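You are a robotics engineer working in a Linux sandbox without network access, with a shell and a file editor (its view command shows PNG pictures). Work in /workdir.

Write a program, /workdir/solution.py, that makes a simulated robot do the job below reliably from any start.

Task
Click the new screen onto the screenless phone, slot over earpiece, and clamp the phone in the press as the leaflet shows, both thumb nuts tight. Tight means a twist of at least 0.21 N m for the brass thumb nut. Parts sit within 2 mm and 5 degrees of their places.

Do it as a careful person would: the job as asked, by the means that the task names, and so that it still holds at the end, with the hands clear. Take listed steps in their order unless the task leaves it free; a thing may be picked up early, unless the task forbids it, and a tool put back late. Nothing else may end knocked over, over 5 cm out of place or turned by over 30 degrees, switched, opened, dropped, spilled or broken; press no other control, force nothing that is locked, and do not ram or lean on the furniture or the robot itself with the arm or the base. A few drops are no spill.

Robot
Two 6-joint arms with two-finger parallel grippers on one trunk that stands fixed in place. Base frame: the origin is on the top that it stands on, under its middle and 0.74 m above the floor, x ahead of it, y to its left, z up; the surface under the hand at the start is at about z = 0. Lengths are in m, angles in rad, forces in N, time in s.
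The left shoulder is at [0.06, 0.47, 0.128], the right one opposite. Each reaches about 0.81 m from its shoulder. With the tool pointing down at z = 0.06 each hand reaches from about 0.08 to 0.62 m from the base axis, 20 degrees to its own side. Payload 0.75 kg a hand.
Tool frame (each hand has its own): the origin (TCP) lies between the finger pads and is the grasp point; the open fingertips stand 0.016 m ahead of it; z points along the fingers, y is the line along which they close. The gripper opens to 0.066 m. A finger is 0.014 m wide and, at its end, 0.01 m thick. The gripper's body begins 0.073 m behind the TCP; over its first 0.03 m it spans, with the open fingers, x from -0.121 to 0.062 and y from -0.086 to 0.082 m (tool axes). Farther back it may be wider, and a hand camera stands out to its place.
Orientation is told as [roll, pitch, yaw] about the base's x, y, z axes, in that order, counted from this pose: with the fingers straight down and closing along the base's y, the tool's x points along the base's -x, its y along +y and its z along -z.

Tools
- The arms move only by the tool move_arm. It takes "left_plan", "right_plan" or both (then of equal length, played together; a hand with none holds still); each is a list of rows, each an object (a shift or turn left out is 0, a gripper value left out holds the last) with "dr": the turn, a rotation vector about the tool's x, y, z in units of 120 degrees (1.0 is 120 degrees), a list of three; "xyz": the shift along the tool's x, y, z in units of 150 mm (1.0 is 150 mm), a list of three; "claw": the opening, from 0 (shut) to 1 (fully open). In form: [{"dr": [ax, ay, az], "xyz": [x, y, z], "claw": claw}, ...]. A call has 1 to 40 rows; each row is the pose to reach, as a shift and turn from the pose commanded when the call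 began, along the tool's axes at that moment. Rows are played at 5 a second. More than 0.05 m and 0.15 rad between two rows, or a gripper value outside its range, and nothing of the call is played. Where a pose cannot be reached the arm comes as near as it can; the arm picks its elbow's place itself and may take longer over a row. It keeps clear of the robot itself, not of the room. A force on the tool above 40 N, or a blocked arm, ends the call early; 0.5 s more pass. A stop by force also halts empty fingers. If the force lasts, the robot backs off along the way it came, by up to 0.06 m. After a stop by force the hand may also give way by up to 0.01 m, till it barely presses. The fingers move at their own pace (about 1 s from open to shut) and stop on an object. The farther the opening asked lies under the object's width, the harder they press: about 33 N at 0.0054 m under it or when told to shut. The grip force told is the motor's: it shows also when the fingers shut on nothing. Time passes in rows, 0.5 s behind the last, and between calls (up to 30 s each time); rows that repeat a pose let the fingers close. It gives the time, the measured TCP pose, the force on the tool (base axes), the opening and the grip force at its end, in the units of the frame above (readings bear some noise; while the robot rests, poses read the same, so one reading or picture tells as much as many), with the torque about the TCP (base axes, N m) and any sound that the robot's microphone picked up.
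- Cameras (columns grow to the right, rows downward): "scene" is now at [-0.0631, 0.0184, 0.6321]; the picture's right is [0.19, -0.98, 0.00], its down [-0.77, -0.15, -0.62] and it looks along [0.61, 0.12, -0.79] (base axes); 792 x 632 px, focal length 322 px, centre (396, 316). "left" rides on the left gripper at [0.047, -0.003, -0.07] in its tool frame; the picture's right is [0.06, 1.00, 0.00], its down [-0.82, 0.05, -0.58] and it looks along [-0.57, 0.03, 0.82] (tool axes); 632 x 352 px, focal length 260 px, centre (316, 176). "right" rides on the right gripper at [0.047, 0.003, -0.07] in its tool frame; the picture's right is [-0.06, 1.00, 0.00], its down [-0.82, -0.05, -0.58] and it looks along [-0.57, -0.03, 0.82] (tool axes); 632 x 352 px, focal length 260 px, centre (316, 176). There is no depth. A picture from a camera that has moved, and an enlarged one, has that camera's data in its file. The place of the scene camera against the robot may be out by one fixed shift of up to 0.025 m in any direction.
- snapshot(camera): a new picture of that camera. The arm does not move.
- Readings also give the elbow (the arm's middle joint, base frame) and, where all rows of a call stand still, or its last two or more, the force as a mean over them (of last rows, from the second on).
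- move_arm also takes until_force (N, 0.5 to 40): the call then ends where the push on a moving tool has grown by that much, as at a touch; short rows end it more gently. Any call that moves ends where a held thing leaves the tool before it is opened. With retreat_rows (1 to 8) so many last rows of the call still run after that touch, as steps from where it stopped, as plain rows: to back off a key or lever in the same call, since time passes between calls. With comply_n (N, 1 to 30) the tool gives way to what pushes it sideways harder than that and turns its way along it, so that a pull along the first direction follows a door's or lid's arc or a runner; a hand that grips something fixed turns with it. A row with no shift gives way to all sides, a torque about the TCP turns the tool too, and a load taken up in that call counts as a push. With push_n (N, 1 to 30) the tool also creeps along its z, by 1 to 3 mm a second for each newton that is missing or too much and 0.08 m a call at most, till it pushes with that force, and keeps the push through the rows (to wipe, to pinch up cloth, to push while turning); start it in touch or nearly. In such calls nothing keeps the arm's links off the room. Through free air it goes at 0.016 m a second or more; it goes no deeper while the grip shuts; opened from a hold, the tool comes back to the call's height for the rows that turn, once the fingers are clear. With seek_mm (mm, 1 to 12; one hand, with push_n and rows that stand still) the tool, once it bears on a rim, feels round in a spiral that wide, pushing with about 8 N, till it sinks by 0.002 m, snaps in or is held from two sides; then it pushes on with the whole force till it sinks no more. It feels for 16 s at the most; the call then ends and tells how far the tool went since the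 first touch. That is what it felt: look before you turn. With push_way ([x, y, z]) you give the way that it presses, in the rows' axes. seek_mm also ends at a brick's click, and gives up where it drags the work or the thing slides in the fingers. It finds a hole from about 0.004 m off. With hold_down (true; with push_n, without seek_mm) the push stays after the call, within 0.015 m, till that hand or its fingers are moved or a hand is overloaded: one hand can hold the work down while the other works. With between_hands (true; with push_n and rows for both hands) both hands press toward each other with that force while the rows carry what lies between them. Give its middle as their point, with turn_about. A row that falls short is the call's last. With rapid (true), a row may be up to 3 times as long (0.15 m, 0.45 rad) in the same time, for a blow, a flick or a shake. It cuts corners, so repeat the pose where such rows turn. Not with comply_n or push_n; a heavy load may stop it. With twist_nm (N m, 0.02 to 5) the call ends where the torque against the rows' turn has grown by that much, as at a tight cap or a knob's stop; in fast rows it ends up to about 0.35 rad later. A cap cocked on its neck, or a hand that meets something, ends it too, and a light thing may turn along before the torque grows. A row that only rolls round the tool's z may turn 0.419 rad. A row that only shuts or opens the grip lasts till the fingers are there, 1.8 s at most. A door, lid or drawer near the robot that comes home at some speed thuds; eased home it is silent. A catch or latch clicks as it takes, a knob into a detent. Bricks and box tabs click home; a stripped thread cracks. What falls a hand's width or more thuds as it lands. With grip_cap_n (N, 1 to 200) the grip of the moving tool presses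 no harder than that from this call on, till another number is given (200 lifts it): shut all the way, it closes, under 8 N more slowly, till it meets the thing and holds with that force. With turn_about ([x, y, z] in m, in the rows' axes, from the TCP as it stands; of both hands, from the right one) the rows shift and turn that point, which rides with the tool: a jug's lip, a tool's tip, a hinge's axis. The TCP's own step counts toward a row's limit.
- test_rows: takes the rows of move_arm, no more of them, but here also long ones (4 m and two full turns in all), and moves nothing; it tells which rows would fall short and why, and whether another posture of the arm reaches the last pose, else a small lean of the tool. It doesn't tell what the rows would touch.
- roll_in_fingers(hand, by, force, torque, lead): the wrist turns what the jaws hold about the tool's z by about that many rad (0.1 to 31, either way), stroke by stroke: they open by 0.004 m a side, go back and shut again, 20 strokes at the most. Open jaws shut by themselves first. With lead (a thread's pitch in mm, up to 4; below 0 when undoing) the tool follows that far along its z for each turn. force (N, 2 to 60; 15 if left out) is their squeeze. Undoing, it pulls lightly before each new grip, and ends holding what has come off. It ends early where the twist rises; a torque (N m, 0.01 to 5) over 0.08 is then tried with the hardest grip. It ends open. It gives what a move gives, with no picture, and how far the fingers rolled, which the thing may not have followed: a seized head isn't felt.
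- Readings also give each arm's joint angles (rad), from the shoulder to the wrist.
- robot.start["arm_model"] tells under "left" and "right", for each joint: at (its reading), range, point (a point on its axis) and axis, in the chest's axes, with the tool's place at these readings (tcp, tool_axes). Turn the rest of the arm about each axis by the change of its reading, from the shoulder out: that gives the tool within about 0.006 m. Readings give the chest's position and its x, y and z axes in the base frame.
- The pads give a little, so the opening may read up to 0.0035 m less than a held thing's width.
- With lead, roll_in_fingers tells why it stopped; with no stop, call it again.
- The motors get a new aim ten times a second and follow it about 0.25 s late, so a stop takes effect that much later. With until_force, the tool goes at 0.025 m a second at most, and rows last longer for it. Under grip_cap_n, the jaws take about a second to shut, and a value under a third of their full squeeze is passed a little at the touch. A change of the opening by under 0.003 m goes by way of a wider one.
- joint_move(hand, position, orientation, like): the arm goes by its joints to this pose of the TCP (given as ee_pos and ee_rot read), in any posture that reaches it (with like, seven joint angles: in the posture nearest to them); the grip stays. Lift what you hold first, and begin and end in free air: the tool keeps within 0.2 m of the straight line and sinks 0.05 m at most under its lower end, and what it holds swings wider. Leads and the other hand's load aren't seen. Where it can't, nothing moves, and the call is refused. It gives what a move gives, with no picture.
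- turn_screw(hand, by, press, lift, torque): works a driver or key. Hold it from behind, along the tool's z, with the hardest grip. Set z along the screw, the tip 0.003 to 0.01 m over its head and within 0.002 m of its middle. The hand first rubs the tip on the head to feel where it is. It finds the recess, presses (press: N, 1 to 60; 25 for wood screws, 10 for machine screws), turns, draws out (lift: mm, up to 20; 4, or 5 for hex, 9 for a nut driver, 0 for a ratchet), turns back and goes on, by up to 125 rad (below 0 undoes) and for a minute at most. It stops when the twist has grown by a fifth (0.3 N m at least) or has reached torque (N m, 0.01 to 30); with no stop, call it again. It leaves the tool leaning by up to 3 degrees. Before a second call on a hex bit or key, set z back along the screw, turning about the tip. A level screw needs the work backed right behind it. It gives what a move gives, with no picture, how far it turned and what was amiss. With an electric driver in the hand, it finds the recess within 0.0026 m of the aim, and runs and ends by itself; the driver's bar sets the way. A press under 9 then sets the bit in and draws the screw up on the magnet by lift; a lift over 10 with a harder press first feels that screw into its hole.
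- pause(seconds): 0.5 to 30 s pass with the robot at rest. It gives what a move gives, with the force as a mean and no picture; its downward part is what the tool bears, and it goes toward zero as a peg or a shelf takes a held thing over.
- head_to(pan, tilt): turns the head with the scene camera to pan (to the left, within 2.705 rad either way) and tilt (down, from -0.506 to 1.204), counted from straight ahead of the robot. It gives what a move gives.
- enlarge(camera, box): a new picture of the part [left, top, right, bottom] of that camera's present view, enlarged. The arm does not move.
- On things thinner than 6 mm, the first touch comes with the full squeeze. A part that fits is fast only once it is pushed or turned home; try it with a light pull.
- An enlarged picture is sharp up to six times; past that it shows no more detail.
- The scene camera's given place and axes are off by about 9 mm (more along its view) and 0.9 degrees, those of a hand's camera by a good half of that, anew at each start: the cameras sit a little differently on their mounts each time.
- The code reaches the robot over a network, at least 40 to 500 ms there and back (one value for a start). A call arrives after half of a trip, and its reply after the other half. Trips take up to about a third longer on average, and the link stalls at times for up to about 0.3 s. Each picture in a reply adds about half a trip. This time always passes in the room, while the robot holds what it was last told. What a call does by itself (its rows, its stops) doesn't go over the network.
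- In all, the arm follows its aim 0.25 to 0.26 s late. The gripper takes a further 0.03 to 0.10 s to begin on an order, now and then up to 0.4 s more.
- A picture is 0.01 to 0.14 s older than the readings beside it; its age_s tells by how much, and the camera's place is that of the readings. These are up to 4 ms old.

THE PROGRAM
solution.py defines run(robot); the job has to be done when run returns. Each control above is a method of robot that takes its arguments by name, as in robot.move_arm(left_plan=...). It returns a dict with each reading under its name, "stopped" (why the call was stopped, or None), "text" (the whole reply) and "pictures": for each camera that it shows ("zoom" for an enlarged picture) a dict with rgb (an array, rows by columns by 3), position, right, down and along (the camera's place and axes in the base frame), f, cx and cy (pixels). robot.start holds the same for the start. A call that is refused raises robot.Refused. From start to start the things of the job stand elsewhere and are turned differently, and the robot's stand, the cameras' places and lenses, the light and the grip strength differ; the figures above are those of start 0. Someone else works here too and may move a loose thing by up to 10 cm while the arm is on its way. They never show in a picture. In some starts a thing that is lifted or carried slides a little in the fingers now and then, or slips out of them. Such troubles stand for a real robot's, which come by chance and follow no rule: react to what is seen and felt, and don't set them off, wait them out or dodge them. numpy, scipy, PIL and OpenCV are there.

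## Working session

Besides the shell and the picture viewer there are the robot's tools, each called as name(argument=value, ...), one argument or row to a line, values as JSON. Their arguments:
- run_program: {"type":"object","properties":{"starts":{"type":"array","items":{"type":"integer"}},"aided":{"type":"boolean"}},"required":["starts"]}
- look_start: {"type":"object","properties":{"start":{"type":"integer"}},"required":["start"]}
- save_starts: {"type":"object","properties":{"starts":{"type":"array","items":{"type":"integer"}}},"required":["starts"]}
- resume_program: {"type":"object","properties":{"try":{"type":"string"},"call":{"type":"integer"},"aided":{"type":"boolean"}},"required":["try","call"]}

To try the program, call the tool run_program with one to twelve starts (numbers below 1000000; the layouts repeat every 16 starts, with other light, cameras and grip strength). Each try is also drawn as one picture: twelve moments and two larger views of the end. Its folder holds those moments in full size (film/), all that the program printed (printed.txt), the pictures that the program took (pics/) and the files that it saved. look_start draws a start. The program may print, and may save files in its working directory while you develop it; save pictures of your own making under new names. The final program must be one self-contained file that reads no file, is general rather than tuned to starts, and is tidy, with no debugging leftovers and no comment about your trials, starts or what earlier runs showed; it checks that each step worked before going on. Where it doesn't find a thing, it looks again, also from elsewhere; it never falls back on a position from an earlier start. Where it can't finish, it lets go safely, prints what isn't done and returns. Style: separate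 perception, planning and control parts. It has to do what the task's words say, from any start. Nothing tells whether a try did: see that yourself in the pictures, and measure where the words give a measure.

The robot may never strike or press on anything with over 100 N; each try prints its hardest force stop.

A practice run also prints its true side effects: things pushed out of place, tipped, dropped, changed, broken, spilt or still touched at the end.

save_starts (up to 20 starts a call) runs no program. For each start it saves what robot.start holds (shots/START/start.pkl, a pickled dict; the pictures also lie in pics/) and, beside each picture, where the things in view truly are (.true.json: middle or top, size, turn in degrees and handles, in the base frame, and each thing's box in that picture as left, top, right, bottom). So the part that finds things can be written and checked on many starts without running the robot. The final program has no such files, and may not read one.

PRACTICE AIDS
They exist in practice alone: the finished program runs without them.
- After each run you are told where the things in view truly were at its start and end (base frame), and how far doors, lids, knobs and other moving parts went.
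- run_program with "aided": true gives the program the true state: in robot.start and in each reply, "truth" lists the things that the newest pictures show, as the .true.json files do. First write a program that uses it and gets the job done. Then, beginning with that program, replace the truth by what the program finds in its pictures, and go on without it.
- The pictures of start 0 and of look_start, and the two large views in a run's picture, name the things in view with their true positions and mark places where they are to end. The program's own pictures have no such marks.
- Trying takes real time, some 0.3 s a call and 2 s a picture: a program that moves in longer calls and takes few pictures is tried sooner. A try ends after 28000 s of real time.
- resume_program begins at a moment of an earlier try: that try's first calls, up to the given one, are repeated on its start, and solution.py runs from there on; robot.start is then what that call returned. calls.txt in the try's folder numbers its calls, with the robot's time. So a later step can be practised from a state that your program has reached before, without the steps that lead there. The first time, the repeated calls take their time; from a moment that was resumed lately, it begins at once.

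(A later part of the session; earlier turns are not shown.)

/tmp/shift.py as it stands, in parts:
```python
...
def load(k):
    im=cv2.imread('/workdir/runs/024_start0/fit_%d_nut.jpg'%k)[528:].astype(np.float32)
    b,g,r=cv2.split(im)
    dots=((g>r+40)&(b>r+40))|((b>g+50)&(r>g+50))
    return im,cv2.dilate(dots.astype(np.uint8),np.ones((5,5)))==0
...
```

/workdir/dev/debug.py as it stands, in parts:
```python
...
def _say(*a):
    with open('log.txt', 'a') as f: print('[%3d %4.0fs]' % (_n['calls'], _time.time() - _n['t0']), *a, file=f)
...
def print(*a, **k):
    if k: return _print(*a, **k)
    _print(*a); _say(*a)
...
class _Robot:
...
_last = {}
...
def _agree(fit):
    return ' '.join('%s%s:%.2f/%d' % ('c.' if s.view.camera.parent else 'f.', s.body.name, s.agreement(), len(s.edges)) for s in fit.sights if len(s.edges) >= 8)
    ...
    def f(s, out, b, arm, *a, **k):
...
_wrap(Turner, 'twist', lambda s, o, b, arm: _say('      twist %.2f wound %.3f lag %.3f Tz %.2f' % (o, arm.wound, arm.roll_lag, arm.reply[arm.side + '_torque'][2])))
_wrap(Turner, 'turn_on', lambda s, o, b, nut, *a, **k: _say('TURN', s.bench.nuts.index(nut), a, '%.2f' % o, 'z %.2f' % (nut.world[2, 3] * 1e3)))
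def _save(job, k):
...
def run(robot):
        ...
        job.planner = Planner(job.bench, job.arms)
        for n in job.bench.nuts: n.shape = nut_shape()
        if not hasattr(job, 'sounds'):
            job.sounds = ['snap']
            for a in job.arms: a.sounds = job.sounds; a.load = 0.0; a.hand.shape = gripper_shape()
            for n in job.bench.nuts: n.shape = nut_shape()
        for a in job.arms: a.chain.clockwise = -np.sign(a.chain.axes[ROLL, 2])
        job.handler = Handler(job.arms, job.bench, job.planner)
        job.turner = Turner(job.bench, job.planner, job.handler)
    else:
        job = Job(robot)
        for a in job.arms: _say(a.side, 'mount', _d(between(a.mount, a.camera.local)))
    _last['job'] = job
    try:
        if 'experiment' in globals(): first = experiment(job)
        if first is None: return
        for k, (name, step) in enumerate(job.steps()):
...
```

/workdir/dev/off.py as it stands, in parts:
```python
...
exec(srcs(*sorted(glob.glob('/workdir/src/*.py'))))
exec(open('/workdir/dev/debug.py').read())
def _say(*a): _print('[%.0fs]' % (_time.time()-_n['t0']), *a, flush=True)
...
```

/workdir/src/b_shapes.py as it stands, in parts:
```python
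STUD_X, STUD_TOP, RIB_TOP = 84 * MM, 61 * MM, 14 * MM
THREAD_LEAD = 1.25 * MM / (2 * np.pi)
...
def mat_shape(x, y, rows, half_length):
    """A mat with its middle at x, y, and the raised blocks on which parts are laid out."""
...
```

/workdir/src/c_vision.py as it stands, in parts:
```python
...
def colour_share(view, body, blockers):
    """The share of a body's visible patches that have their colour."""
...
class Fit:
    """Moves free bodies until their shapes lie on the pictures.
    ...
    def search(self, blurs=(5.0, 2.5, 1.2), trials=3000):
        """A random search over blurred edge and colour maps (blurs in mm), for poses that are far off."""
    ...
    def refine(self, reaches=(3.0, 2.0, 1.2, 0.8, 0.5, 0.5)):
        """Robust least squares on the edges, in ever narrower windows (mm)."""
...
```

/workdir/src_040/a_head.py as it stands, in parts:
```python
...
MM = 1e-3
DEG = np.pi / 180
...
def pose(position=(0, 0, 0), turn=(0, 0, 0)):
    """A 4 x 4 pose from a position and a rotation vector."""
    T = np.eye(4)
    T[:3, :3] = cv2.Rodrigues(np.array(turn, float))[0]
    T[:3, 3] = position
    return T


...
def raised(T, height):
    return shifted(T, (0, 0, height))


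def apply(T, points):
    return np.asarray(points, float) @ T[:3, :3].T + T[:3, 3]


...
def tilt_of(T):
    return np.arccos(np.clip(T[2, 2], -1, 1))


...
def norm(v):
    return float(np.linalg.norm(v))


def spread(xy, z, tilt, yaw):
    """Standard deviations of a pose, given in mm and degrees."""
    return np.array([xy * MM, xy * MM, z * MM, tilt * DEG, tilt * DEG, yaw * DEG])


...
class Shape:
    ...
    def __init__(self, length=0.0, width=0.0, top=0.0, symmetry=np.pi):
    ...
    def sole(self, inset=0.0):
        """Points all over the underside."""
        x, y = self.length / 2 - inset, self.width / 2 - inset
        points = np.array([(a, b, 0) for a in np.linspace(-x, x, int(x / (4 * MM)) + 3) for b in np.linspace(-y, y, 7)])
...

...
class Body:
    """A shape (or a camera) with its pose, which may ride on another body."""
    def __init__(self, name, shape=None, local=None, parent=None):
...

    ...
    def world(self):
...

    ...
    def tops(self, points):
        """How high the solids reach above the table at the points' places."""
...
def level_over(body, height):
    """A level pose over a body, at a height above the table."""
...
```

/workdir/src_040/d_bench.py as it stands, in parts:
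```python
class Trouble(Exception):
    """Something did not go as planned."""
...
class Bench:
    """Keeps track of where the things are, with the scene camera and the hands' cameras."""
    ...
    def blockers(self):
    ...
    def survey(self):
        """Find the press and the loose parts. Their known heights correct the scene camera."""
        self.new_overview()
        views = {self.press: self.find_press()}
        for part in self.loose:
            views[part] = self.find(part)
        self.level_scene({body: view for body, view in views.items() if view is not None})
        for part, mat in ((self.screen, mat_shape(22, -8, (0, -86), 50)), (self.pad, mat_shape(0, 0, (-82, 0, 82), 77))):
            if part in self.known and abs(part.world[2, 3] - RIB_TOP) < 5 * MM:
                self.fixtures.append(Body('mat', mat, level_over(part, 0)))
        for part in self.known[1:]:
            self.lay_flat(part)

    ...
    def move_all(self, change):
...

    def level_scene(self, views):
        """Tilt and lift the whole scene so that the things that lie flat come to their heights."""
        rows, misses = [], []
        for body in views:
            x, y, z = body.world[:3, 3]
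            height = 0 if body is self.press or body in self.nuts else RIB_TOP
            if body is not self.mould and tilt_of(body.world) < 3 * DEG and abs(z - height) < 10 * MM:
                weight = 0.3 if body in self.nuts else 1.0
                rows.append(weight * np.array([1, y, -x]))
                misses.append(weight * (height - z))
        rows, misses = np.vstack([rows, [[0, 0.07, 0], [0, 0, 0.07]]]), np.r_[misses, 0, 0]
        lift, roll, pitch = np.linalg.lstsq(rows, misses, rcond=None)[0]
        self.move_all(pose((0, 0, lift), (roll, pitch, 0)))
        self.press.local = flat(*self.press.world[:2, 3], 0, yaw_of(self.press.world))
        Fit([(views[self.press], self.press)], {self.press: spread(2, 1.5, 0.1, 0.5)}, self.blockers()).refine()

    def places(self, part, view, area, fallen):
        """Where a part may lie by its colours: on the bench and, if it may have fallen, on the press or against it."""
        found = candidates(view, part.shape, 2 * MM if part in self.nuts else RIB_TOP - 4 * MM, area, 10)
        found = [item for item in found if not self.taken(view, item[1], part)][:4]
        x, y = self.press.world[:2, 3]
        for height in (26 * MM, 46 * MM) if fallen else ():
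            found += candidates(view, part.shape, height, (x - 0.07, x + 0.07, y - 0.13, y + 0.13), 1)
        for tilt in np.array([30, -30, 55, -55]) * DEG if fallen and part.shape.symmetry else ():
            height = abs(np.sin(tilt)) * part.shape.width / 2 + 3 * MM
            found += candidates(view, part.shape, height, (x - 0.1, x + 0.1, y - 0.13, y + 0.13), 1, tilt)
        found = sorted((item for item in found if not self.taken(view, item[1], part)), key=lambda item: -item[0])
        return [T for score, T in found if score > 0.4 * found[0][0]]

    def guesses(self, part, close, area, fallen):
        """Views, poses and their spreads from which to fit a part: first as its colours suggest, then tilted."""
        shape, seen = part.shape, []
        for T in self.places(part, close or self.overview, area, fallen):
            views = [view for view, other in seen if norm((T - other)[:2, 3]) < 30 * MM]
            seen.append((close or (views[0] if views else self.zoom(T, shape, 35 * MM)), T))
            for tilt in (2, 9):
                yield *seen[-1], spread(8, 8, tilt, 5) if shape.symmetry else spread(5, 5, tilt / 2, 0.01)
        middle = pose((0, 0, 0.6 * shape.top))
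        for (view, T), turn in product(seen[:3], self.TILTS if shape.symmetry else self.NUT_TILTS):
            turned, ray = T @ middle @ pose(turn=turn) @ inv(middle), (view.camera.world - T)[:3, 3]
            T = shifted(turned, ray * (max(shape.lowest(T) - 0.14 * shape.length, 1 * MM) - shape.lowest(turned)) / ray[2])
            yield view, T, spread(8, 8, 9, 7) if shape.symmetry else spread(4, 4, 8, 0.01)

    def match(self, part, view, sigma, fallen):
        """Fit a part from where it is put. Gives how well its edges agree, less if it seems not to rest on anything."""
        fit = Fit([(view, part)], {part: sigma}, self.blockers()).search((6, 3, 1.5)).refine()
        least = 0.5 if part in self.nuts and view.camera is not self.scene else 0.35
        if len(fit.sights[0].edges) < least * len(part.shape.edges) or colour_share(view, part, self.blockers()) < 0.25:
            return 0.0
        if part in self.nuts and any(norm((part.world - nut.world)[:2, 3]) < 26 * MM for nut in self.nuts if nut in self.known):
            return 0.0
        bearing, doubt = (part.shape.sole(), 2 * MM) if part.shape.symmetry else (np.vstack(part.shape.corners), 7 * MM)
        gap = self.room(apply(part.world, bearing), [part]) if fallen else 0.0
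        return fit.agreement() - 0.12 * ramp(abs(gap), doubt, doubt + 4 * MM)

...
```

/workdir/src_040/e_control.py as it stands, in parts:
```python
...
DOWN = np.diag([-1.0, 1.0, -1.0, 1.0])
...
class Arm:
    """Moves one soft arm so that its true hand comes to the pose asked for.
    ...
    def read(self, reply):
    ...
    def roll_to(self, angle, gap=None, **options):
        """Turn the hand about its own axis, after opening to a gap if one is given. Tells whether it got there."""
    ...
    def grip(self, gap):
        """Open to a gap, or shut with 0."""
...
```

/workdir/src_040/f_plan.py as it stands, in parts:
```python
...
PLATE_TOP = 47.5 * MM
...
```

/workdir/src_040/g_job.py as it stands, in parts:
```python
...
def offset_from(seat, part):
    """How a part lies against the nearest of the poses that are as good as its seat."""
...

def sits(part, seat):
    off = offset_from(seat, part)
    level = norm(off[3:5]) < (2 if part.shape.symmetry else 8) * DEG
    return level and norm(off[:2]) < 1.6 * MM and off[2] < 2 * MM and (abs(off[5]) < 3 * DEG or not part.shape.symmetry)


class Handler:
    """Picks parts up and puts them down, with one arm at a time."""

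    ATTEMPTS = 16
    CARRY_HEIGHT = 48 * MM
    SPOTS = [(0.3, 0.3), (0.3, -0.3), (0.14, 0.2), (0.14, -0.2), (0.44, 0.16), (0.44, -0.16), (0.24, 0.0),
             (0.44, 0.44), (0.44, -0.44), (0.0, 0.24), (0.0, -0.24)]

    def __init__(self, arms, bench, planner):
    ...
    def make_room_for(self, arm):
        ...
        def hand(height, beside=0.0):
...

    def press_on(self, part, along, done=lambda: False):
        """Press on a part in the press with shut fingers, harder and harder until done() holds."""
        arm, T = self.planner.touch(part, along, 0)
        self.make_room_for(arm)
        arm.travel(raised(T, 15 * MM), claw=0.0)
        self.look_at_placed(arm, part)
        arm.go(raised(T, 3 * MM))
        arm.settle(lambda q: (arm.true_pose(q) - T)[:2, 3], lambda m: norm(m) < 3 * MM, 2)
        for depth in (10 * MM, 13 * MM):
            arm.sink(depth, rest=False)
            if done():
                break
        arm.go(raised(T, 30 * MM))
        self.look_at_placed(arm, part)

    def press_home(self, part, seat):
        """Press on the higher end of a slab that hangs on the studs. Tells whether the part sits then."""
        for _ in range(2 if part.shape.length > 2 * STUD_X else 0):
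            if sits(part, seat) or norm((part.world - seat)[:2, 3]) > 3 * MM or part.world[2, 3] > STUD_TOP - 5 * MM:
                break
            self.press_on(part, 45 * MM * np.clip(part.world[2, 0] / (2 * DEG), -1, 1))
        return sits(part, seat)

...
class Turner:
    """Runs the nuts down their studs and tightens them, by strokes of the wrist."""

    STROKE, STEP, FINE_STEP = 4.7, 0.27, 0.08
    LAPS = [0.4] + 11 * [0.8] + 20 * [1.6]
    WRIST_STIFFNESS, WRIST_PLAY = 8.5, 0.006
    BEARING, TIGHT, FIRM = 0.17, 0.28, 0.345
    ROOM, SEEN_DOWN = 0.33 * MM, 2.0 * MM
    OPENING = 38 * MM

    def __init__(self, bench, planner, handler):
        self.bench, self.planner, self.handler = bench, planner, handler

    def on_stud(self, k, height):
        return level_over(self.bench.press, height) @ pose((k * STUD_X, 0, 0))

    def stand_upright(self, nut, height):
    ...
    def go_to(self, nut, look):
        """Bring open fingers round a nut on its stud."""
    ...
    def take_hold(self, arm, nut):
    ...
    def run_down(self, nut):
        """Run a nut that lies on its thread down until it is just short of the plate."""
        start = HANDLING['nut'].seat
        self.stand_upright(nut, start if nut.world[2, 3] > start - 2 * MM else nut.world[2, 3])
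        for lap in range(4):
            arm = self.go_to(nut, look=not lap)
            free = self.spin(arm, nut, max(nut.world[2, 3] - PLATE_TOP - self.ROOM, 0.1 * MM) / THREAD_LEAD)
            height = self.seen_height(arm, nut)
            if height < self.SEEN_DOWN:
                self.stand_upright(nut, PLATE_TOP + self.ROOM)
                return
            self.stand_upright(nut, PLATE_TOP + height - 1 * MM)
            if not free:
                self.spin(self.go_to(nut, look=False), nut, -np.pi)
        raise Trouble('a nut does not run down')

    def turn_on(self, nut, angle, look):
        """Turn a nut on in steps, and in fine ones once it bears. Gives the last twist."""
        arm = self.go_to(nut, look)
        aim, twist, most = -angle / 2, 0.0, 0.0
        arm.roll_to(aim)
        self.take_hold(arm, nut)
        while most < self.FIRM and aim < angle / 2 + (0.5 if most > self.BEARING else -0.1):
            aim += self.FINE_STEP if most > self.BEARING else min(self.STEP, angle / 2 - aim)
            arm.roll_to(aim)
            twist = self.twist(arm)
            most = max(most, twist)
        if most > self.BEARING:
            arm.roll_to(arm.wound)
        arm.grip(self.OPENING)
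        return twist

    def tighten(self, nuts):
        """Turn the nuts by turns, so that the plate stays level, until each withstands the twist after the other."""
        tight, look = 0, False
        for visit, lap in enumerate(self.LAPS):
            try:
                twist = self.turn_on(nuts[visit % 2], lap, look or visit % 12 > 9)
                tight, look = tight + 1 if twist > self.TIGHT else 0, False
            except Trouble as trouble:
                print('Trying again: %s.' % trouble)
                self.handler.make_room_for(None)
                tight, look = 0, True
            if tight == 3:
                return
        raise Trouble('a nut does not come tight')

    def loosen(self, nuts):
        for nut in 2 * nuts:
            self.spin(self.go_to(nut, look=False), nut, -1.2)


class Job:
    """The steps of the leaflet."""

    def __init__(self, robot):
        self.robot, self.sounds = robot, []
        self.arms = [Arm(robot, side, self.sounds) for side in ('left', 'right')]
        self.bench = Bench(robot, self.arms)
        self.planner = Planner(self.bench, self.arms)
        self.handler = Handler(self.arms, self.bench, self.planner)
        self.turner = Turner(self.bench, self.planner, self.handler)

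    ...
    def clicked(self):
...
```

```bash
cd /workdir; for r in runs/040_* runs/038_* runs/036_*; do echo "== $r"; awk '/=== step/{st=$0; sub(/.*=== step /,"",st); st=substr(st,1,1)} /heard|snap|pop/ && !/SOUNDS/{ s=($0~/pop/)?"p":(($0~/snap/)?"S":""); if(s!=""){getline n; split(n,a," "); f=n; sub(/^\[[^]]*\] +/,"",f); split(f,b," "); printf "%s(%s:%s) ", s, st, substr(b[2],1,22)}} END{print ""}' $r/log.txt | cut -c1-900; done; grep TURN runs/040_start112/log.txt runs/040_start108/log.txt | cut -c1-110
```

```text
== runs/040_start104
S(4:sink/press_on) p(4:go/press_on) S(4:sink/press_on) p(4:go/press_on) S(4:sink/press_on) p(8:roll_to/turn_on) S(8:roll_to/turn_on) p(8:roll_to/turn_on) S(8:roll_to/turn_on) 
== runs/040_start108
S(4:sink/press_on) p(7:roll_to/spin/run_down) S(8:grip/take_hold/spin) p(8:roll_to/spin/loosen) 
== runs/040_start112
S(4:sink/press_on) 
== runs/040_start113
S(4:sink/press_on) p(4:go/press_on) S(4:sink/press_on) 
== runs/040_start114
S(4:sink/press_on) 
== runs/040_start115
S(4:sink/press_on) 
== runs/040_start116
S(4:sink/press_on) 
== runs/040_start117
S(4:sink/press_on) p(6:sink/press_on) S(6:sink/press_on) p(6:sink/press_on) S(6:go/press_on) p(6:sink/press_on) S(6:go/press_on) p(6:sink/press_on) S(6:go/press_on) p(7:roll_to/spin/run_down) S(8:grip/take_hold/turn_on) p(8:roll_to/turn_on) S(8:roll_to/turn_on) p(8:grip/turn_on) S(8:roll_to/spin/loosen) p(8:roll_to/spin/loosen) S(8:roll_to/turn_on) p(8:grip/turn_on) S(8:grip/take_hold/turn_on) p(8:roll_to/turn_on) S(8:roll_to/turn_on) p(8:roll_to/turn_on) S(8:grip/take_hold/spin) p(8:roll_to/spin/loosen) S(8:roll_to/turn_on) p(8:grip/turn_on) S(8:roll_to/turn_on) p(8:roll_to/turn_on) S(8:roll_to/turn_on) p(8:grip/turn_on) 
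== runs/038_start11
S(4:sink/press_on) 
== runs/038_start13
S(4:sink/press_on) p(7:roll_to/spin/run_down) S(7:roll_to/spin/run_down) p(8:roll_to/turn_on) S(8:grip/take_hold/turn_on) p(8:roll_to/turn_on) S(8:roll_to/turn_on) 
== runs/038_start14
S(4:sink/press_on) p(8:roll_to/turn_on) S(8:grip/take_hold/turn_on) p(8:roll_to/turn_on) S(8:roll_to/turn_on) p(8:roll_to/turn_on) S(8:grip/turn_on) 
== runs/038_start15
S(4:sink/press_on) p(7:roll_to/spin/run_down) S(7:roll_to/spin/run_down) 
== runs/036_start10
S(4:sink) 
== runs/036_start9
S(4:sink) p(7:nudge) 
runs/040_start112/log.txt:[270  682s] TURN 1 (0.4, False) 0.06 z 47.83
runs/040_start112/log.txt:[283  708s] TURN 0 (0.8, False) 0.04 z 47.84
runs/040_start112/log.txt:[293  727s] TURN 1 (0.8, False) 0.03 z 47.83
runs/040_start112/log.txt:[303  746s] TURN 0 (0.8, False) 0.04 z 47.84
runs/040_start112/log.txt:[313  766s] TURN 1 (0.8, False) 0.06 z 47.83
runs/040_start112/log.txt:[323  786s] TURN 0 (0.8, False) 0.09 z 47.84
runs/040_start112/log.txt:[333  806s] TURN 1 (0.8, False) 0.11 z 47.83
runs/040_start112/log.txt:[349  834s] TURN 0 (0.8, False) 0.38 z 47.84
runs/040_start112/log.txt:[368  869s] TURN 1 (0.8, False) 0.35 z 47.83
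runs/040_start112/log.txt:[377  889s] TURN 0 (0.8, False) 0.37 z 47.84
runs/040_start108/log.txt:[282  803s] TURN 1 (0.4, False) 0.03 z 47.83
runs/040_start108/log.txt:[293  826s] TURN 0 (0.8, False) 0.07 z 47.83
runs/040_start108/log.txt:[303  850s] TURN 1 (0.8, False) 0.01 z 47.83
runs/040_start108/log.txt:[316  881s] TURN 0 (0.8, False) 0.38 z 47.83
runs/040_start108/log.txt:[326  907s] TURN 1 (0.8, False) 0.10 z 47.83
runs/040_start108/log.txt:[337  937s] TURN 0 (0.8, False) 0.38 z 47.83
runs/040_start108/log.txt:[347  964s] TURN 1 (0.8, False) 0.51 z 47.83
runs/040_start108/log.txt:[358  992s] TURN 0 (0.8, False) 0.36 z 47.83
runs/040_start108/log.txt:[397 1086s] TURN 0 (0.4, False) 0.05 z 48.31
runs/040_start108/log.txt:[408 1111s] TURN 1 (0.8, False) 0.00 z 48.30
runs/040_start108/log.txt:[418 1136s] TURN 0 (0.8, False) 0.05 z 48.31
runs/040_start108/log.txt:[428 1158s] TURN 1 (0.8, False) 0.06 z 48.30
runs/040_start108/log.txt:[438 1179s] TURN 0 (0.8, False) 0.16 z 48.31
runs/040_start108/log.txt:[448 1200s] TURN 1 (0.8, False) 0.05 z 48.30
runs/040_start108/log.txt:[459 1221s] TURN 0 (0.8, False) 0.37 z 48.31
runs/040_start108/log.txt:[471 1248s] TURN 1 (0.8, False) 0.48 z 48.30
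runs/040_start108/log.txt:[481 1270s] TURN 0 (0.8, False) 0.52 z 48.31
runs/040_start108/log.txt:[521 1381s] TURN 0 (0.4, False) 0.07 z 48.78
runs/040_start108/log.txt:[531 1404s] TURN 1 (0.8, False) 0.04 z 48.78
runs/040_start108/log.txt:[541 1431s] TURN 0 (0.8, False) 0.08 z 48.78
runs/040_start108/log.txt:[551 1460s] TURN 1 (0.8, False) 0.04 z 48.78
runs/040_start108/log.txt:[561 1485s] TURN 0 (0.8, False) 0.12 z 48.78
runs/040_start108/log.txt:[571 1510s] TURN 1 (0.8, False) 0.09 z 48.78
runs/040_start108/log.txt:[581 1534s] TURN 0 (0.8, False) 0.41 z 48.78
runs/040_start108/log.txt:[592 1555s] TURN 1 (0.8, False) 0.51 z 48.78
runs/040_start108/log.txt:[602 1579s] TURN 0 (0.8, False) 0.51 z 48.78
```

```bash
cd /workdir; ls runs/040_start108 | grep -v "^fit_\|^state\|^pics_"; cat runs/040_start108/printed.txt | tail -5; cat dev/exp22.py dev/pushlib.py; grep -n "snap\|pop" -A1 runs/040_start104/log.txt | cut -c1-220 | head -24; grep -n "snap\|pop" -A1 runs/040_start113/log.txt | cut -c1-220 | head -12
```

```text
calls.txt
film
film.png
log.pkl
log.txt
pics
printed.txt
solution.py
  File "solution.py", line 773, in demand
    raise Trouble(complaint)
<run_path>.Trouble: the screen has come loose

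SOUNDS ['snap', 'pop', 'snap', 'pop'] calls 605 real 1585
def _st(job): return 'S' if job.clicked() else 'p'
def _wait(job,arm,n=3):
    s=''
    for _ in range(n):
        arm.command(job.robot.pause,seconds=0.5); s+=_st(job)
    return s
def _tr(job,arm):
    r=job.robot.snapshot(camera=arm.side); P = job.bench.press.world[:2, 3]
    print('P   TRUTH   ',[(t['name'][:5],t['centre'],t['yaw'],t['tilt'],t['foot_top_z']) for t in r.get('truth',[]) if norm(np.array(t['centre'][:2]) - P) < 0.1 and 'press' != t['name'][-5:]])
def push(job,part,x,y,n=5,step=4*MM):
    b=job.bench; arm,T=job.planner.touch(part,x*MM,y*MM)
    job.handler.make_room_for(arm)
    if norm((arm.hand.world-T)[:3,3])>60*MM: arm.travel(raised(T,12*MM),claw=0.0); b.sight_stack(arm,part,True)
    else: arm.go(raised(T,12*MM),claw=0.0)
    arm.go(raised(T,2*MM)); arm.settle(lambda q: (arm.true_pose(q) - T)[:2, 3], lambda m: norm(m) < 1.5 * MM, 2); out=[_st(job)]; base=arm.aim.copy()
    for k in list(range(1,n+1))+[n//2]:
        arm.play([arm.by_shoulder(base,-step*(k+1))]); s=_st(job)
        out.append('%.1f/%.1f:%s'%(apply(arm.hand.world,FINGER_TIP)[2]*1e3,arm.reply[arm.side+'_force'][2],s+_wait(job,arm,2)))
    tip=apply(inv(b.press.world)@arm.hand.world,FINGER_TIP)*1e3
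    arm.go(raised(T,15*MM)); s=_st(job)
    print('P push',part.name,x,y,' '.join(out),'up',s+_wait(job,arm),'tip',tip)
    return arm
def _plate(job,tag):
    b=job.bench; out=[]
    far=b.zoom(b.press.world,b.press.shape,10*MM)
    Fit([(far,x) for x in b.stack],{b.scene:spread(.2,.2,.03,.03),b.plate:spread(1,1,.5,.3),b.pad:spread(1,1,.5,.3)},b.blockers()).refine((1.5,1,.6,.5,.5))
    print('P   ',tag,_st(job),'plate',_p(inv(b.press.world)@b.plate.world),'pad',_p(inv(b.press.world)@b.pad.world))
def _wake(job):
    for a in job.arms:
        a.read(job.robot.start)
    for a in job.arms:
        if a.hand.world[2,3]<0.15: a.rest(); a.parked=False
        else: a.aim=a.chain.inverse(pose((0.3, a.chain.shoulder[1], 0.22)) @ DOWN); a.parked=True
_wrap(Turner, 'turn_on', lambda s, o, b, nut, *a, **k: _seq.append('%d:%.2f%s'%(s.bench.nuts.index(nut),o,_st(_last['job']))))
_seq=[]
def experiment(job):
    b=job.bench; job.sounds[:]=['pop']; _wake(job); t=job.turner
    nuts=[x for x in reversed(b.stack) if x in b.nuts]
    for cycle in range(4):
        s=''
        for nut in nuts:
            arm=t.go_to(nut,False); t.spin(arm,nut,-3.0); s+=_st(job)
        print('P loosened',s,_wait(job,arm)); job.handler.make_room_for(None); _plate(job,'loose')
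        for _ in range(2):
            arm=push(job,b.plate,0,0,n=2,step=3.5*MM)
            if job.clicked(): break
        _plate(job,'pushed'); del _seq[:]
        Turner.LAPS=[1.0,1.3]+12*[0.6]+20*[1.6]
        t.tighten(nuts); print('P tightened',_seq,_wait(job,arm,4)); job.handler.make_room_for(None); _plate(job,'tight'); _tr(job,arm)
        nuts=nuts[::-1]
def _st(job): return 'S' if job.clicked() else 'p'
def _wait(job,arm,n=3):
    s=''
    for _ in range(n):
        arm.command(job.robot.pause,seconds=0.5); s+=_st(job)
    return s
def _tr(job,arm):
    r=job.robot.snapshot(camera=arm.side); P = job.bench.press.world[:2, 3]
    print('P   TRUTH   ',[(t['name'][:5],t['centre'],t['yaw'],t['tilt'],t['foot_top_z']) for t in r.get('truth',[]) if norm(np.array(t['centre'][:2]) - P) < 0.1 and 'press' != t['name'][-5:]])
def push(job,part,x,y,n=5,step=4*MM):
    b=job.bench; arm,T=job.planner.touch(part,x*MM,y*MM)
    job.handler.make_room_for(arm)
    if norm((arm.hand.world-T)[:3,3])>60*MM: arm.travel(raised(T,12*MM),claw=0.0); b.sight_stack(arm,part,True)
    else: arm.go(raised(T,12*MM),claw=0.0)
    arm.go(raised(T,2*MM)); arm.settle(lambda q: (arm.true_pose(q) - T)[:2, 3], lambda m: norm(m) < 1.5 * MM, 2); out=[_st(job)]; base=arm.aim.copy()
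    for k in list(range(1,n+1))+[n//2]:
        arm.play([arm.by_shoulder(base,-step*(k+1))]); s=_st(job)
        out.append('%.1f/%.1f:%s'%(apply(arm.hand.world,FINGER_TIP)[2]*1e3,arm.reply[arm.side+'_force'][2],s+_wait(job,arm,2)))
    tip=apply(inv(b.press.world)@arm.hand.world,FINGER_TIP)*1e3
    arm.go(raised(T,15*MM)); s=_st(job)
    print('P push',part.name,x,y,' '.join(out),'up',s+_wait(job,arm),'tip',tip)
    return arm
def _plate(job,tag):
    b=job.bench; out=[]
    far=b.zoom(b.press.world,b.press.shape,10*MM)
    Fit([(far,x) for x in b.stack],{b.scene:spread(.2,.2,.03,.03),b.plate:spread(1,1,.5,.3),b.pad:spread(1,1,.5,.3)},b.blockers()).refine((1.5,1,.6,.5,.5))
    print('P   ',tag,_st(job),'plate',_p(inv(b.press.world)@b.plate.world),'pad',_p(inv(b.press.world)@b.pad.world))
281:[204  698s]     move_arm stopped: None ['heard: snap']
282-[204  698s]     r sink/press_on 5 rows; at (261.8 8.9 45.2 | 0.4 0.7 88.4) lag [ -0.  -25.8  -0.7  -0.3  -0.6   0.1] F [-2.2, -3.6, 7.5] Tz 0.0 gap 0.0
283:[205  700s]     move_arm stopped: None ['heard: pop']
284-[205  700s]     r go/press_on 6 rows; at (262.6 9.4 75.7 | 0.2 0.3 88.5) lag [-1.  -0.2  2.   1.   3.4 -1. ] F [-1.9, -2.9, -0.5] Tz 0.0 gap 0.0
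--
293:[212  715s]     move_arm stopped: None ['heard: snap']
294-[212  715s]     r sink/press_on 5 rows; at (262.3 -26.7 45.0 | 0.2 0.6 88.8) lag [ -0.3 -26.3  -1.4  -0.2  -1.   -0.2] F [-0.9, -3.2, 10.3] Tz 0.03 gap 0.0
295:[213  717s]     move_arm stopped: None ['heard: pop']
296-[213  717s]     r go/press_on 6 rows; at (261.5 -25.4 74.8 | 0.1 0.3 88.9) lag [0.7 1.7 0.3 0.  4.5 1.6] F [-1.6, -2.2, -0.7] Tz 0.01 gap 0.0
--
306:[222  741s]     move_arm stopped: None ['heard: snap']
307-[222  741s]     l sink/press_on 5 rows; at (262.5 38.6 45.0 | -0.1 0.3 -90.9) lag [  0.6 -30.   -0.8  -0.5  -1.8   0.6] F [-1.6, 3.2, 11.7] Tz -0.02 gap 0.0
--
591:[439 1246s]     move_arm stopped: None ['heard: pop']
592-[439 1246s]     r roll_to/turn_on 1 rows; at (262.8 -75.8 69.9 | -0.1 0.5 35.9) lag [-0.  -1.1  0.6  1.8  0.1 -6.9] F [-0.1, 0.7, 0.0] Tz 0.05 gap 29.0
--
605:[449 1265s]     move_arm stopped: None ['heard: snap']
606-[449 1265s]     l roll_to/turn_on 1 rows; at (264.6 91.9 68.8 | -0.3 0.2 -80.5) lag [ 0.3  2.4 -1.1  1.7  2.7 12.7] F [-0.1, -1.3, 0.4] Tz 0.08 gap 28.4
--
618:[459 1284s]     move_arm stopped: None ['heard: pop']
619-[459 1284s]     r roll_to/turn_on 1 rows; at (262.9 -76.0 69.7 | 0.1 0.1 51.2) lag [  0.3   0.4  -1.    0.7   1.1 -15.9] F [2.2, 1.7, -0.8] Tz 0.04 gap 28.3
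--
634:[470 1309s]     move_arm stopped: None ['heard: snap']
635-[470 1309s]     l roll_to/turn_on 1 rows; at (265.1 90.2 69.5 | -0.2 -0.1 -79.2) lag [ 1.7  3.2 -4.8  0.6 -0.3 36.6] F [0.2, -3.9, 0.7] Tz 0.21 gap 28.8
132:[ 90  261s]     move_arm stopped: None ['heard: snap']
133-[ 90  261s]     l sink/press_on 5 rows; at (319.7 5.8 45.2 | -0.2 -4.5 -89.6) lag [ -0.5 -22.7  -5.8   1.2   3.8  -1.2] F [-3.8, 6.9, 8.1] Tz 0.0 gap 0.0
134:[ 91  263s]     move_arm stopped: None ['heard: pop']
135-[ 91  263s]     l go/press_on 6 rows; at (320.0 5.9 78.0 | 0.1 -4.9 -89.4) lag [-0.4 -0.7  0.  -2.3  0.5  3.5] F [-1.6, 2.2, -0.5] Tz -0.02 gap 0.0
--
145:[100  283s]     move_arm stopped: None ['heard: snap']
146-[100  283s]     r sink/press_on 5 rows; at (318.8 -22.7 45.1 | 0.2 0.3 90.3) lag [  0.3 -25.3  -1.2  -0.4  -2.9   0.3] F [-2.8, -4.0, 6.5] Tz 0.05 gap 0.0
--
493:[364  945s] SOUNDS ['snap', 'pop', 'snap'] calls 364 real 945
```

```bash
cd /workdir; for r in 040_start108 038_start13 038_start15 036_start9; do echo == $r; awk '/=== step 7/{on=1} /=== step 8/{on=0} on' runs/$r/log.txt | grep -n "plan nut\|heard\|nut in press\|spin" | awk '/heard/{print; getline; print; next} /nut in press/{print}' | cut -c1-200; grep TURN runs/$r/log.txt | head -12 | awk '{printf "%s:%s ", $(NF-5), $(NF-2)} END{print ""}'; done
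```

```text
== 040_start108
58:[176  514s]        nut in press (84.1 0.0 55.9 | -0.0 0.1 -0.0) moved (-0.00 -0.00 1.69 | 0.00 -0.00 0.00)
88:[205  602s]        nut in press (84.1 0.0 49.0 | -0.0 0.1 -0.0) moved (-0.00 -0.01 1.90 | 0.00 -0.00 -0.00)
91:[208  612s]     move_arm stopped: None ['heard: pop']
92:[208  612s]     l roll_to/spin/run_down 12 rows; at (269.7 95.2 67.6 | 0.3 0.4 165.6) lag [-1.2  1.6  0.7  3.5 -2.5 11.8] F [0.6, 0.4, -0.2] Tz 0.09 gap 28.9
96:[211  618s]        nut in press (84.1 0.0 48.6 | -0.0 0.1 -0.0) moved (-0.00 0.00 1.51 | 0.00 -0.00 -0.00)
143:[246  715s]        nut in press (-83.9 0.0 54.6 | -0.0 0.1 -0.0) moved (-0.01 -0.01 0.15 | 0.00 -0.00 -0.00)
175:[277  794s]        nut in press (-83.9 0.0 48.3 | -0.0 0.1 -0.0) moved (-0.00 -0.00 0.94 | 0.00 0.00 0.00)
1:0.03 0:0.07 1:0.01 0:0.38 1:0.10 0:0.38 1:0.51 0:0.36 0:0.05 1:0.00 0:0.05 1:0.06 
== 038_start13
96:[315 1149s]        nut in press (84.1 0.1 55.3 | -0.1 0.1 -0.0) moved (0.00 -0.01 0.50 | 0.00 -0.00 -0.00)
122:[341 1218s]     move_arm stopped: None ['heard: pop']
123:[341 1218s]     l roll_to/spin/run_down 12 rows; at (274.3 98.5 71.2 | -1.0 -0.6 165.1) lag [-1.5  0.3 -1.2  1.8 -2.5  5.9] F [1.2, -1.7, 0.8] Tz 0.04 gap 28.5
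127:[344 1224s]        nut in press (84.1 0.1 48.0 | -0.1 0.1 -0.0) moved (-0.01 -0.00 0.63 | 0.00 -0.00 -0.00)
219:[430 1693s]        nut in press (-83.9 0.1 56.0 | -0.1 0.1 -0.0) moved (-0.01 -0.01 0.80 | 0.00 -0.00 0.00)
246:[457 1768s]     move_arm stopped: None ['heard: snap']
247:[457 1768s]     r roll_to/spin/run_down 12 rows; at (269.8 -70.0 69.7 | 0.5 -1.4 -71.5) lag [ -1.2   2.1  -1.3  -3.3   0.1 -18.4] F [2.3, 2.1, 1.0] Tz 0.15 gap 28.3
251:[460 1774s]        nut in press (-83.9 0.1 47.3 | -0.1 0.1 -0.0) moved (-0.01 -0.01 -0.45 | 0.00 -0.00 0.00)
1:0.26 0:0.41 1:0.42 0:0.38 
== 038_start15
51:[178  621s]        nut in press (-83.9 0.2 56.3 | -0.2 0.1 -0.0) moved (-0.01 -0.01 0.20 | 0.00 -0.00 -0.00)
78:[205  724s]     move_arm stopped: None ['heard: pop']
79:[205  724s]     r roll_to/spin/run_down 12 rows; at (316.4 -29.4 69.6 | 0.5 -0.2 -73.9) lag [ -0.7  -2.1   3.4  -1.2  -5.8 -13.2] F [-0.2, 0.2, -0.3] Tz 0.04 gap 28.5
83:[208  731s]        nut in press (-83.9 0.2 48.5 | -0.2 0.1 -0.0) moved (-0.01 -0.01 -0.12 | 0.00 -0.00 0.00)
164:[275 1006s]        nut in press (84.1 0.2 55.8 | -0.2 0.1 -0.0) moved (-0.01 -0.01 0.08 | 0.00 -0.00 -0.00)
190:[301 1080s]     move_arm stopped: None ['heard: snap']
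191:[301 1080s]     l roll_to/spin/run_down 12 rows; at (316.9 137.9 68.2 | 0.3 -0.6 169.9) lag [ 1.2  5.1  0.4  3.3 -3.5 22.5] F [-0.7, -0.7, -0.4] Tz 0.11 gap 28.2
195:[304 1086s]        nut in press (84.1 0.2 48.7 | -0.2 0.1 -0.0) moved (-0.01 0.00 0.41 | 0.00 -0.00 -0.00)
1:0.34 0:0.35 1:0.36 
== 036_start9
451:[823 2604s]     move_arm stopped: None ['heard: pop']
533:[890 2780s] plan nut ('0.05', 'right', 'grasp', '(0.0 0.0 17.8 | 0.0 0.0 0.0)', 'goal', '(319.2 -118.8 55.3 | 0.0 0.0 59.9)')
```

```bash
cd /workdir; python3 - <<'EOF'
p='src/d_bench.py'; s=open(p).read()
old=s[s.index("    def level_scene(self, views):"):s.index("    def places(self")]
new='''    def level_scene(self, views):
        """Tilt and lift the whole scene so that the things that lie flat come level and to their heights."""
        rows, misses, normals = [], [], []
        for body in views:
            x, y, z = body.world[:3, 3]
            height = 0 if body is self.press or body in self.nuts else RIB_TOP
            if body is not self.mould and tilt_of(body.world) < 3 * DEG and abs(z - height) < 10 * MM:
                weight = 0.3 if body in self.nuts else 1.0
                rows.append(weight * np.array([1, y, -x]))
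                misses.append(weight * (height - z))
                normals += [] if body in self.nuts else [body.world[:2, 2]]
        nx, ny = np.median(normals or [(0, 0)], axis=0)
        rows, misses = np.vstack([*rows, (0, 0.6, 0), (0, 0, 0.6)]), np.r_[misses, 0.6 * ny, -0.6 * nx]
        lift, roll, pitch = np.linalg.lstsq(rows, misses, rcond=None)[0]
        self.move_all(pose((0, 0, lift), (roll, pitch, 0)))
        self.press.local = level_over(self.press, self.press.world[2, 3])
        Fit([(views[self.press], self.press)], {self.press: spread(2, 1.5, 0.1, 0.5)}, self.blockers()).refine()
        self.move_all(raised(np.eye(4), -self.press.world[2, 3]))

    def beside_plate(self):
        """The dark pad is easily lost in a shadow. Where the overview is dark beside the plate, it may lie there."""
        found = []
        for side in (-1, 1) if self.plate in self.known and self.plate not in self.stack else ():
            guess = Body('pad', self.pad.shape, self.plate.world @ pose((0, side * RIB_SPACING, 0)))
            found += [guess.local] if colour_share(self.overview, guess, []) > 0.4 else []
        return found

'''
s=s.replace(old,new)
s=s.replace("""        for T in self.places(part, close or self.overview, area, fallen):
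""","""        hints = self.beside_plate() if part is self.pad and close is None else []
        for T in hints + self.places(part, close or self.overview, area, fallen):
""")
s=s.replace("""            return 0.0
        bearing, doubt =""","""            return 0.0
        top = apply(raised(part.world, part.shape.top), part.shape.sole())
        if np.mean(np.max([body.tops(top) for body in self.stack], axis=0) > top[:, 2] + 3 * MM) > 0.3:
            return 0.0
        bearing, doubt =""")
s=s.replace("mat_shape(0, 0, (-82, 0, 82), 77)","mat_shape(0, 0, np.array([-1, 0, 1]) * RIB_SPACING / MM, 77)")
open(p,'w').write(s)
p='src/a_head.py'; s=open(p).read()
open(p,'w').write(s)
p='src/b_shapes.py'; s=open(p).read()
s=s.replace("STUD_X, STUD_TOP, RIB_TOP = 84 * MM, 61 * MM, 14 * MM","STUD_X, STUD_TOP = 84 * MM, 61 * MM\nRIB_TOP, RIB_SPACING = 14 * MM, 82 * MM")
open(p,'w').write(s)

p='src/g_job.py'; s=open(p).read()
old=s[s.index("def sits(part, seat):"):s.index("class Handler:")]
new='''def is_slab(part):
    """Whether a part goes over both studs."""
    return part.shape.length > 2 * STUD_X


def sits(part, seat):
    off = offset_from(seat, part)
    if not part.shape.symmetry:
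        return norm(off[:2]) < 1.6 * MM and -10 * MM < off[2] < 2 * MM and norm(off[3:5]) < 8 * DEG
    level = norm(off[3:5] * (0.6 if is_slab(part) else 1, 1)) < 2 * DEG
    return norm(off[:2]) < 1.6 * MM and -3.5 * MM < off[2] < 2 * MM and level and abs(off[5]) < 3 * DEG


'''
s=s.replace(old,new)
s=s.replace("def press_on(self, part, along, done=lambda: False):","def press_on(self, part, along, done):")
s=s.replace("""        for _ in range(2 if part.shape.length > 2 * STUD_X else 0):
""","""        for gently in (True, False) if is_slab(part) else ():
""")
s=s.replace("self.press_on(part, 45 * MM * np.clip(part.world[2, 0] / (2 * DEG), -1, 1))","self.press_on(part, 45 * MM * np.clip(part.world[2, 0] / (2 * DEG), -1, 1), lambda: gently)")

s=s.replace("ROOM, SEEN_DOWN = 0.33 * MM, 2.0 * MM","ROOM, SEEN_DOWN = 0.6 * MM, 2.5 * MM")
s=s.replace("LAPS = [0.4] + 11 * [0.8] + 20 * [1.6]","LAPS = 2 * [1.2] + [0.4] + 21 * [0.8] + 20 * [1.6]")
s=s.replace("""    def __init__(self, bench, planner, handler):
        self.bench, self.planner, self.handler = bench, planner, handler
""","""    def __init__(self, bench, planner, handler, clicked):
        self.bench, self.planner, self.handler, self.clicked = bench, planner, handler, clicked
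""")
s=s.replace("self.stand_upright(nut, PLATE_TOP + height - 1 * MM)","self.stand_upright(nut, PLATE_TOP + height - 1.2 * MM)")
old=s[s.index("    def turn_on(self, nut, angle, look):"):s.index("    def loosen(self, nuts):")]
new='''    def turn_on(self, nut, angle, look):
        """Turn a nut on in steps, in fine ones once it bears, and no further if the screen pops. Gives the last twist."""
        arm = self.go_to(nut, look)
        aim, twist, most = -angle / 2, 0.0, 0.0
        arm.roll_to(aim)
        self.take_hold(arm, nut)
        held = self.clicked()
        while most < self.FIRM and aim < angle / 2 + (0.5 if most > self.BEARING else -0.1) and self.clicked() >= held:
            aim += self.FINE_STEP if most > self.BEARING else min(self.STEP, angle / 2 - aim)
            arm.roll_to(aim)
            twist = self.twist(arm)
            most = max(most, twist)
        if most > self.BEARING:
            arm.roll_to(arm.wound)
        arm.grip(self.OPENING)
        return twist

    def tighten(self, nuts):
        """Turn the nuts by turns until each withstands the twist after the other.

        A nut that gets ahead tips the plate, and the screen pops. Then the other one catches up first.
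        """
        nut, ahead, tight, look = nuts[0], None, 0, False
        for visit, lap in enumerate(self.LAPS):
            held = self.clicked()
            try:
                twist = self.turn_on(nut, lap, look or visit % 16 > 13)
                tight, look = tight + 1 if twist > self.TIGHT else 0, False
            except Trouble as trouble:
                print('Trying again: %s.' % trouble)
                self.handler.make_room_for(None)
                tight, look = 0, True
            if tight == 3:
                return
            ahead = None if self.clicked() or tight else nut if held else ahead
            nut = next(other for other in nuts if other is not (ahead or nut))
        raise Trouble('a nut does not come tight')

'''
s=s.replace(old,new)
s=s.replace("self.turner = Turner(self.bench, self.planner, self.handler)","self.turner = Turner(self.bench, self.planner, self.handler, self.clicked)")
open(p,'w').write(s)
p='dev/debug.py'; s=open(p).read()
s=s.replace("Turner(job.bench, job.planner, job.handler)","Turner(job.bench, job.planner, job.handler, job.clicked)")
s=s.replace("a, '%.2f' % o, 'z %.2f'","a, '%.2f' % o, 'S' if s.clicked() else 'p', 'z %.2f'")
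open(p,'w').write(s)
EOF
cat > /tmp/t.py <<'EOF'
exec(open('/workdir/dev/off.py').read())
class R(Fake):
    pass
for run in sys.argv[1:]:
    sc=int(sorted(glob.glob('/workdir/runs/%s/pics/00[1-5]_scene.png'%run))[0].split('/')[-1][:3])
    zs=[int(f.split('/')[-1][:3]) for f in sorted(glob.glob('/workdir/runs/%s/pics/*_zoom.png'%run))]
    last=int(re.search(r'\[ *(\d+) +\d+s\]    press \(',open('/workdir/runs/%s/log.txt'%run).read()).group(1))
    zs=zs[:last-sc+(1 if sc==4 else 0)]
    rb=R(run,sc,zs); rb.start=pickle.load(open('/workdir/shots/%s/start.pkl'%run.split('start')[1],'rb'))
    arms=[Arm(rb,s,[]) for s in('left','right')]
    for a in arms: a.hand.local=pose((0.3,a.chain.shoulder[1],0.22))@DOWN
    b=Bench(rb,arms); _say('=====',run,zs); b.survey(); _say('press agreement',_agree(_last['fit']))
EOF
python3 /tmp/t.py 040_start117 040_start116 040_start104 040_start108 2>&1 | cut -c1-150
```

```text
[1s] ===== 040_start117 [4, 5, 6, 7, 9, 10, 12, 13, 14]
[4s] find mould True (84.7 165.4 0.8 | 0.8 0.4 111.1) f.mould:1.00/228
[5s] find plate True (347.8 257.3 11.9 | 0.4 0.7 67.9) f.plate:0.99/152
[8s] find pad True (270.3 285.9 13.1 | 1.5 -0.9 68.5) f.pad:0.86/152
[11s] find screen True (349.2 -296.9 17.6 | -0.5 -0.4 -83.1) f.screen:1.00/156
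[13s] find phone True (266.4 -309.2 15.0 | -0.5 -0.4 -83.1) f.phone:1.00/222
[14s] find nut True (156.8 -65.2 0.6 | -0.5 0.2 -0.0) f.nut:1.00/81
[15s] find nut True (440.8 17.1 2.4 | -0.4 1.1 -0.0) f.nut:0.89/81
[15s]    press (297.8 -44.0 0.0 | 0.2 0.0 89.5)
[15s]    mould (84.7 165.5 0.0 | 0.0 0.0 111.1)
[15s]    plate (348.1 257.4 14.0 | 0.0 0.0 67.9)
[15s]    pad (270.9 286.4 14.0 | 0.0 0.0 68.5)
[15s]    screen (350.8 -298.3 14.0 | 0.0 0.0 -83.1)
[15s]    phone (265.7 -308.8 14.0 | 0.0 0.0 -83.1)
[15s]    nut (156.5 -65.2 0.0 | 0.0 0.0 -0.0)
[15s]    nut (440.7 17.0 4.4 | 0.0 0.6 0.0)
[15s] press agreement f.press:0.97/264
[16s] ===== 040_start116 [4, 5, 6, 7, 9, 10, 11, 12, 14, 16, 17, 18]
[20s] find mould True (130.9 182.8 -3.7 | 0.5 -1.1 9.1) f.mould:1.00/227
[21s] find plate True (429.9 494.6 18.8 | -0.9 -0.6 107.4) f.plate:1.00/152
[31s] find pad True (355.9 472.4 16.9 | -24.4 -1.0 107.7) f.pad:0.71/131
[35s] find screen True (282.7 -129.7 10.6 | 1.3 0.4 -64.5) f.screen:1.00/156
[38s] find phone True (207.4 -167.8 5.2 | 1.2 0.4 -64.5) f.phone:0.99/222
[39s] find nut True (399.2 141.8 0.5 | 0.6 -0.6 -0.0) f.nut:1.00/82
[39s] find nut True (472.8 78.1 2.4 | 0.4 -0.4 -0.0) f.nut:1.00/81
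[40s]    press (322.3 155.8 0.0 | -0.0 0.1 89.1)
[40s]    mould (130.5 182.5 0.0 | 0.0 0.0 9.1)
[40s]    plate (428.9 493.6 14.0 | 0.0 0.0 107.4)
[40s]    pad (356.1 472.6 12.2 | -23.2 -0.5 107.7)
[40s]    screen (283.7 -130.0 14.0 | 0.0 0.0 -64.5)
[40s]    phone (206.4 -167.0 14.0 | 0.0 0.0 -64.5)
[40s]    nut (399.0 141.7 0.0 | 0.0 0.0 -0.0)
[40s]    nut (474.0 78.2 0.0 | 0.0 0.0 -0.0)
[40s] press agreement f.press:0.88/268
[41s] ===== 040_start104 [5, 6, 7, 8, 10, 11, 13, 14]
[43s] find mould True (147.3 48.1 -0.4 | -0.1 0.4 79.6) f.mould:1.00/228
[45s] find plate True (344.8 325.8 11.3 | 0.2 0.3 90.4) f.plate:1.00/152
[46s] find pad True (263.1 325.5 10.7 | 0.3 0.1 90.5) f.pad:0.97/152
[50s] find screen True (227.5 -244.9 17.9 | 0.3 -0.3 -100.4) f.screen:1.00/156
[52s] find phone True (144.8 -231.1 14.0 | 0.3 -0.3 -100.4) f.phone:1.00/222
[53s] find nut True (419.7 64.5 3.7 | -0.7 0.6 -0.0) f.nut:0.94/81
[53s] find nut True (382.7 -11.4 1.4 | -0.1 0.2 -0.0) f.nut:0.99/81
[54s]    press (261.7 6.2 0.0 | 0.0 -0.0 89.6)
[54s]    mould (147.1 48.1 0.0 | 0.0 0.0 79.6)
[54s]    plate (344.6 325.6 14.0 | 0.0 0.0 90.4)
[54s]    pad (262.4 324.8 14.0 | 0.0 0.0 90.5)
[54s]    screen (228.5 -245.9 14.0 | 0.0 0.0 -100.4)
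[54s]    phone (144.0 -230.4 14.0 | 0.0 0.0 -100.4)
[54s]    nut (419.6 64.5 4.6 | -0.3 0.4 0.0)
[54s]    nut (383.9 -11.4 0.0 | 0.0 0.0 0.0)
[54s] press agreement f.press:0.91/264
[55s] ===== 040_start108 [5, 6, 7, 9, 10, 12, 13, 14]
[57s] find mould True (194.7 297.6 7.8 | -10.7 -2.5 62.8) f.mould:1.00/190
[58s] find plate True (409.1 259.4 15.0 | -0.2 -0.6 73.6) f.plate:1.00/152
[60s] find pad True (330.2 282.7 14.2 | -0.5 -0.6 73.6) f.pad:0.99/152
[64s] find screen True (311.5 -221.8 15.5 | 0.7 -0.1 -61.6) f.screen:1.00/156
[67s] find phone True (238.0 -264.0 11.5 | 0.8 -0.1 -61.6) f.phone:1.00/222
[67s] find nut True (430.8 -262.4 3.9 | 0.2 -0.4 -0.0) f.nut:0.97/81
[68s] find nut True (326.4 -322.5 3.2 | 0.6 -0.4 -0.0) f.nut:0.93/81
[68s]    press (283.5 28.7 0.0 | 0.2 0.0 90.5)
[68s]    mould (194.8 297.7 8.3 | -10.2 -2.1 62.8)
[68s]    plate (408.6 259.0 14.0 | 0.0 0.0 73.6)
[68s]    pad (329.8 282.3 14.0 | 0.0 0.0 73.6)
[68s]    screen (312.9 -222.5 14.0 | 0.0 0.0 -61.6)
[68s]    phone (237.5 -263.5 14.0 | 0.0 0.0 -61.6)
[68s]    nut (430.1 -262.0 4.0 | 0.0 0.0 -0.0)
[68s]    nut (326.3 -322.4 4.0 | 0.0 0.0 -0.0)
[68s] press agreement f.press:0.90/264
```

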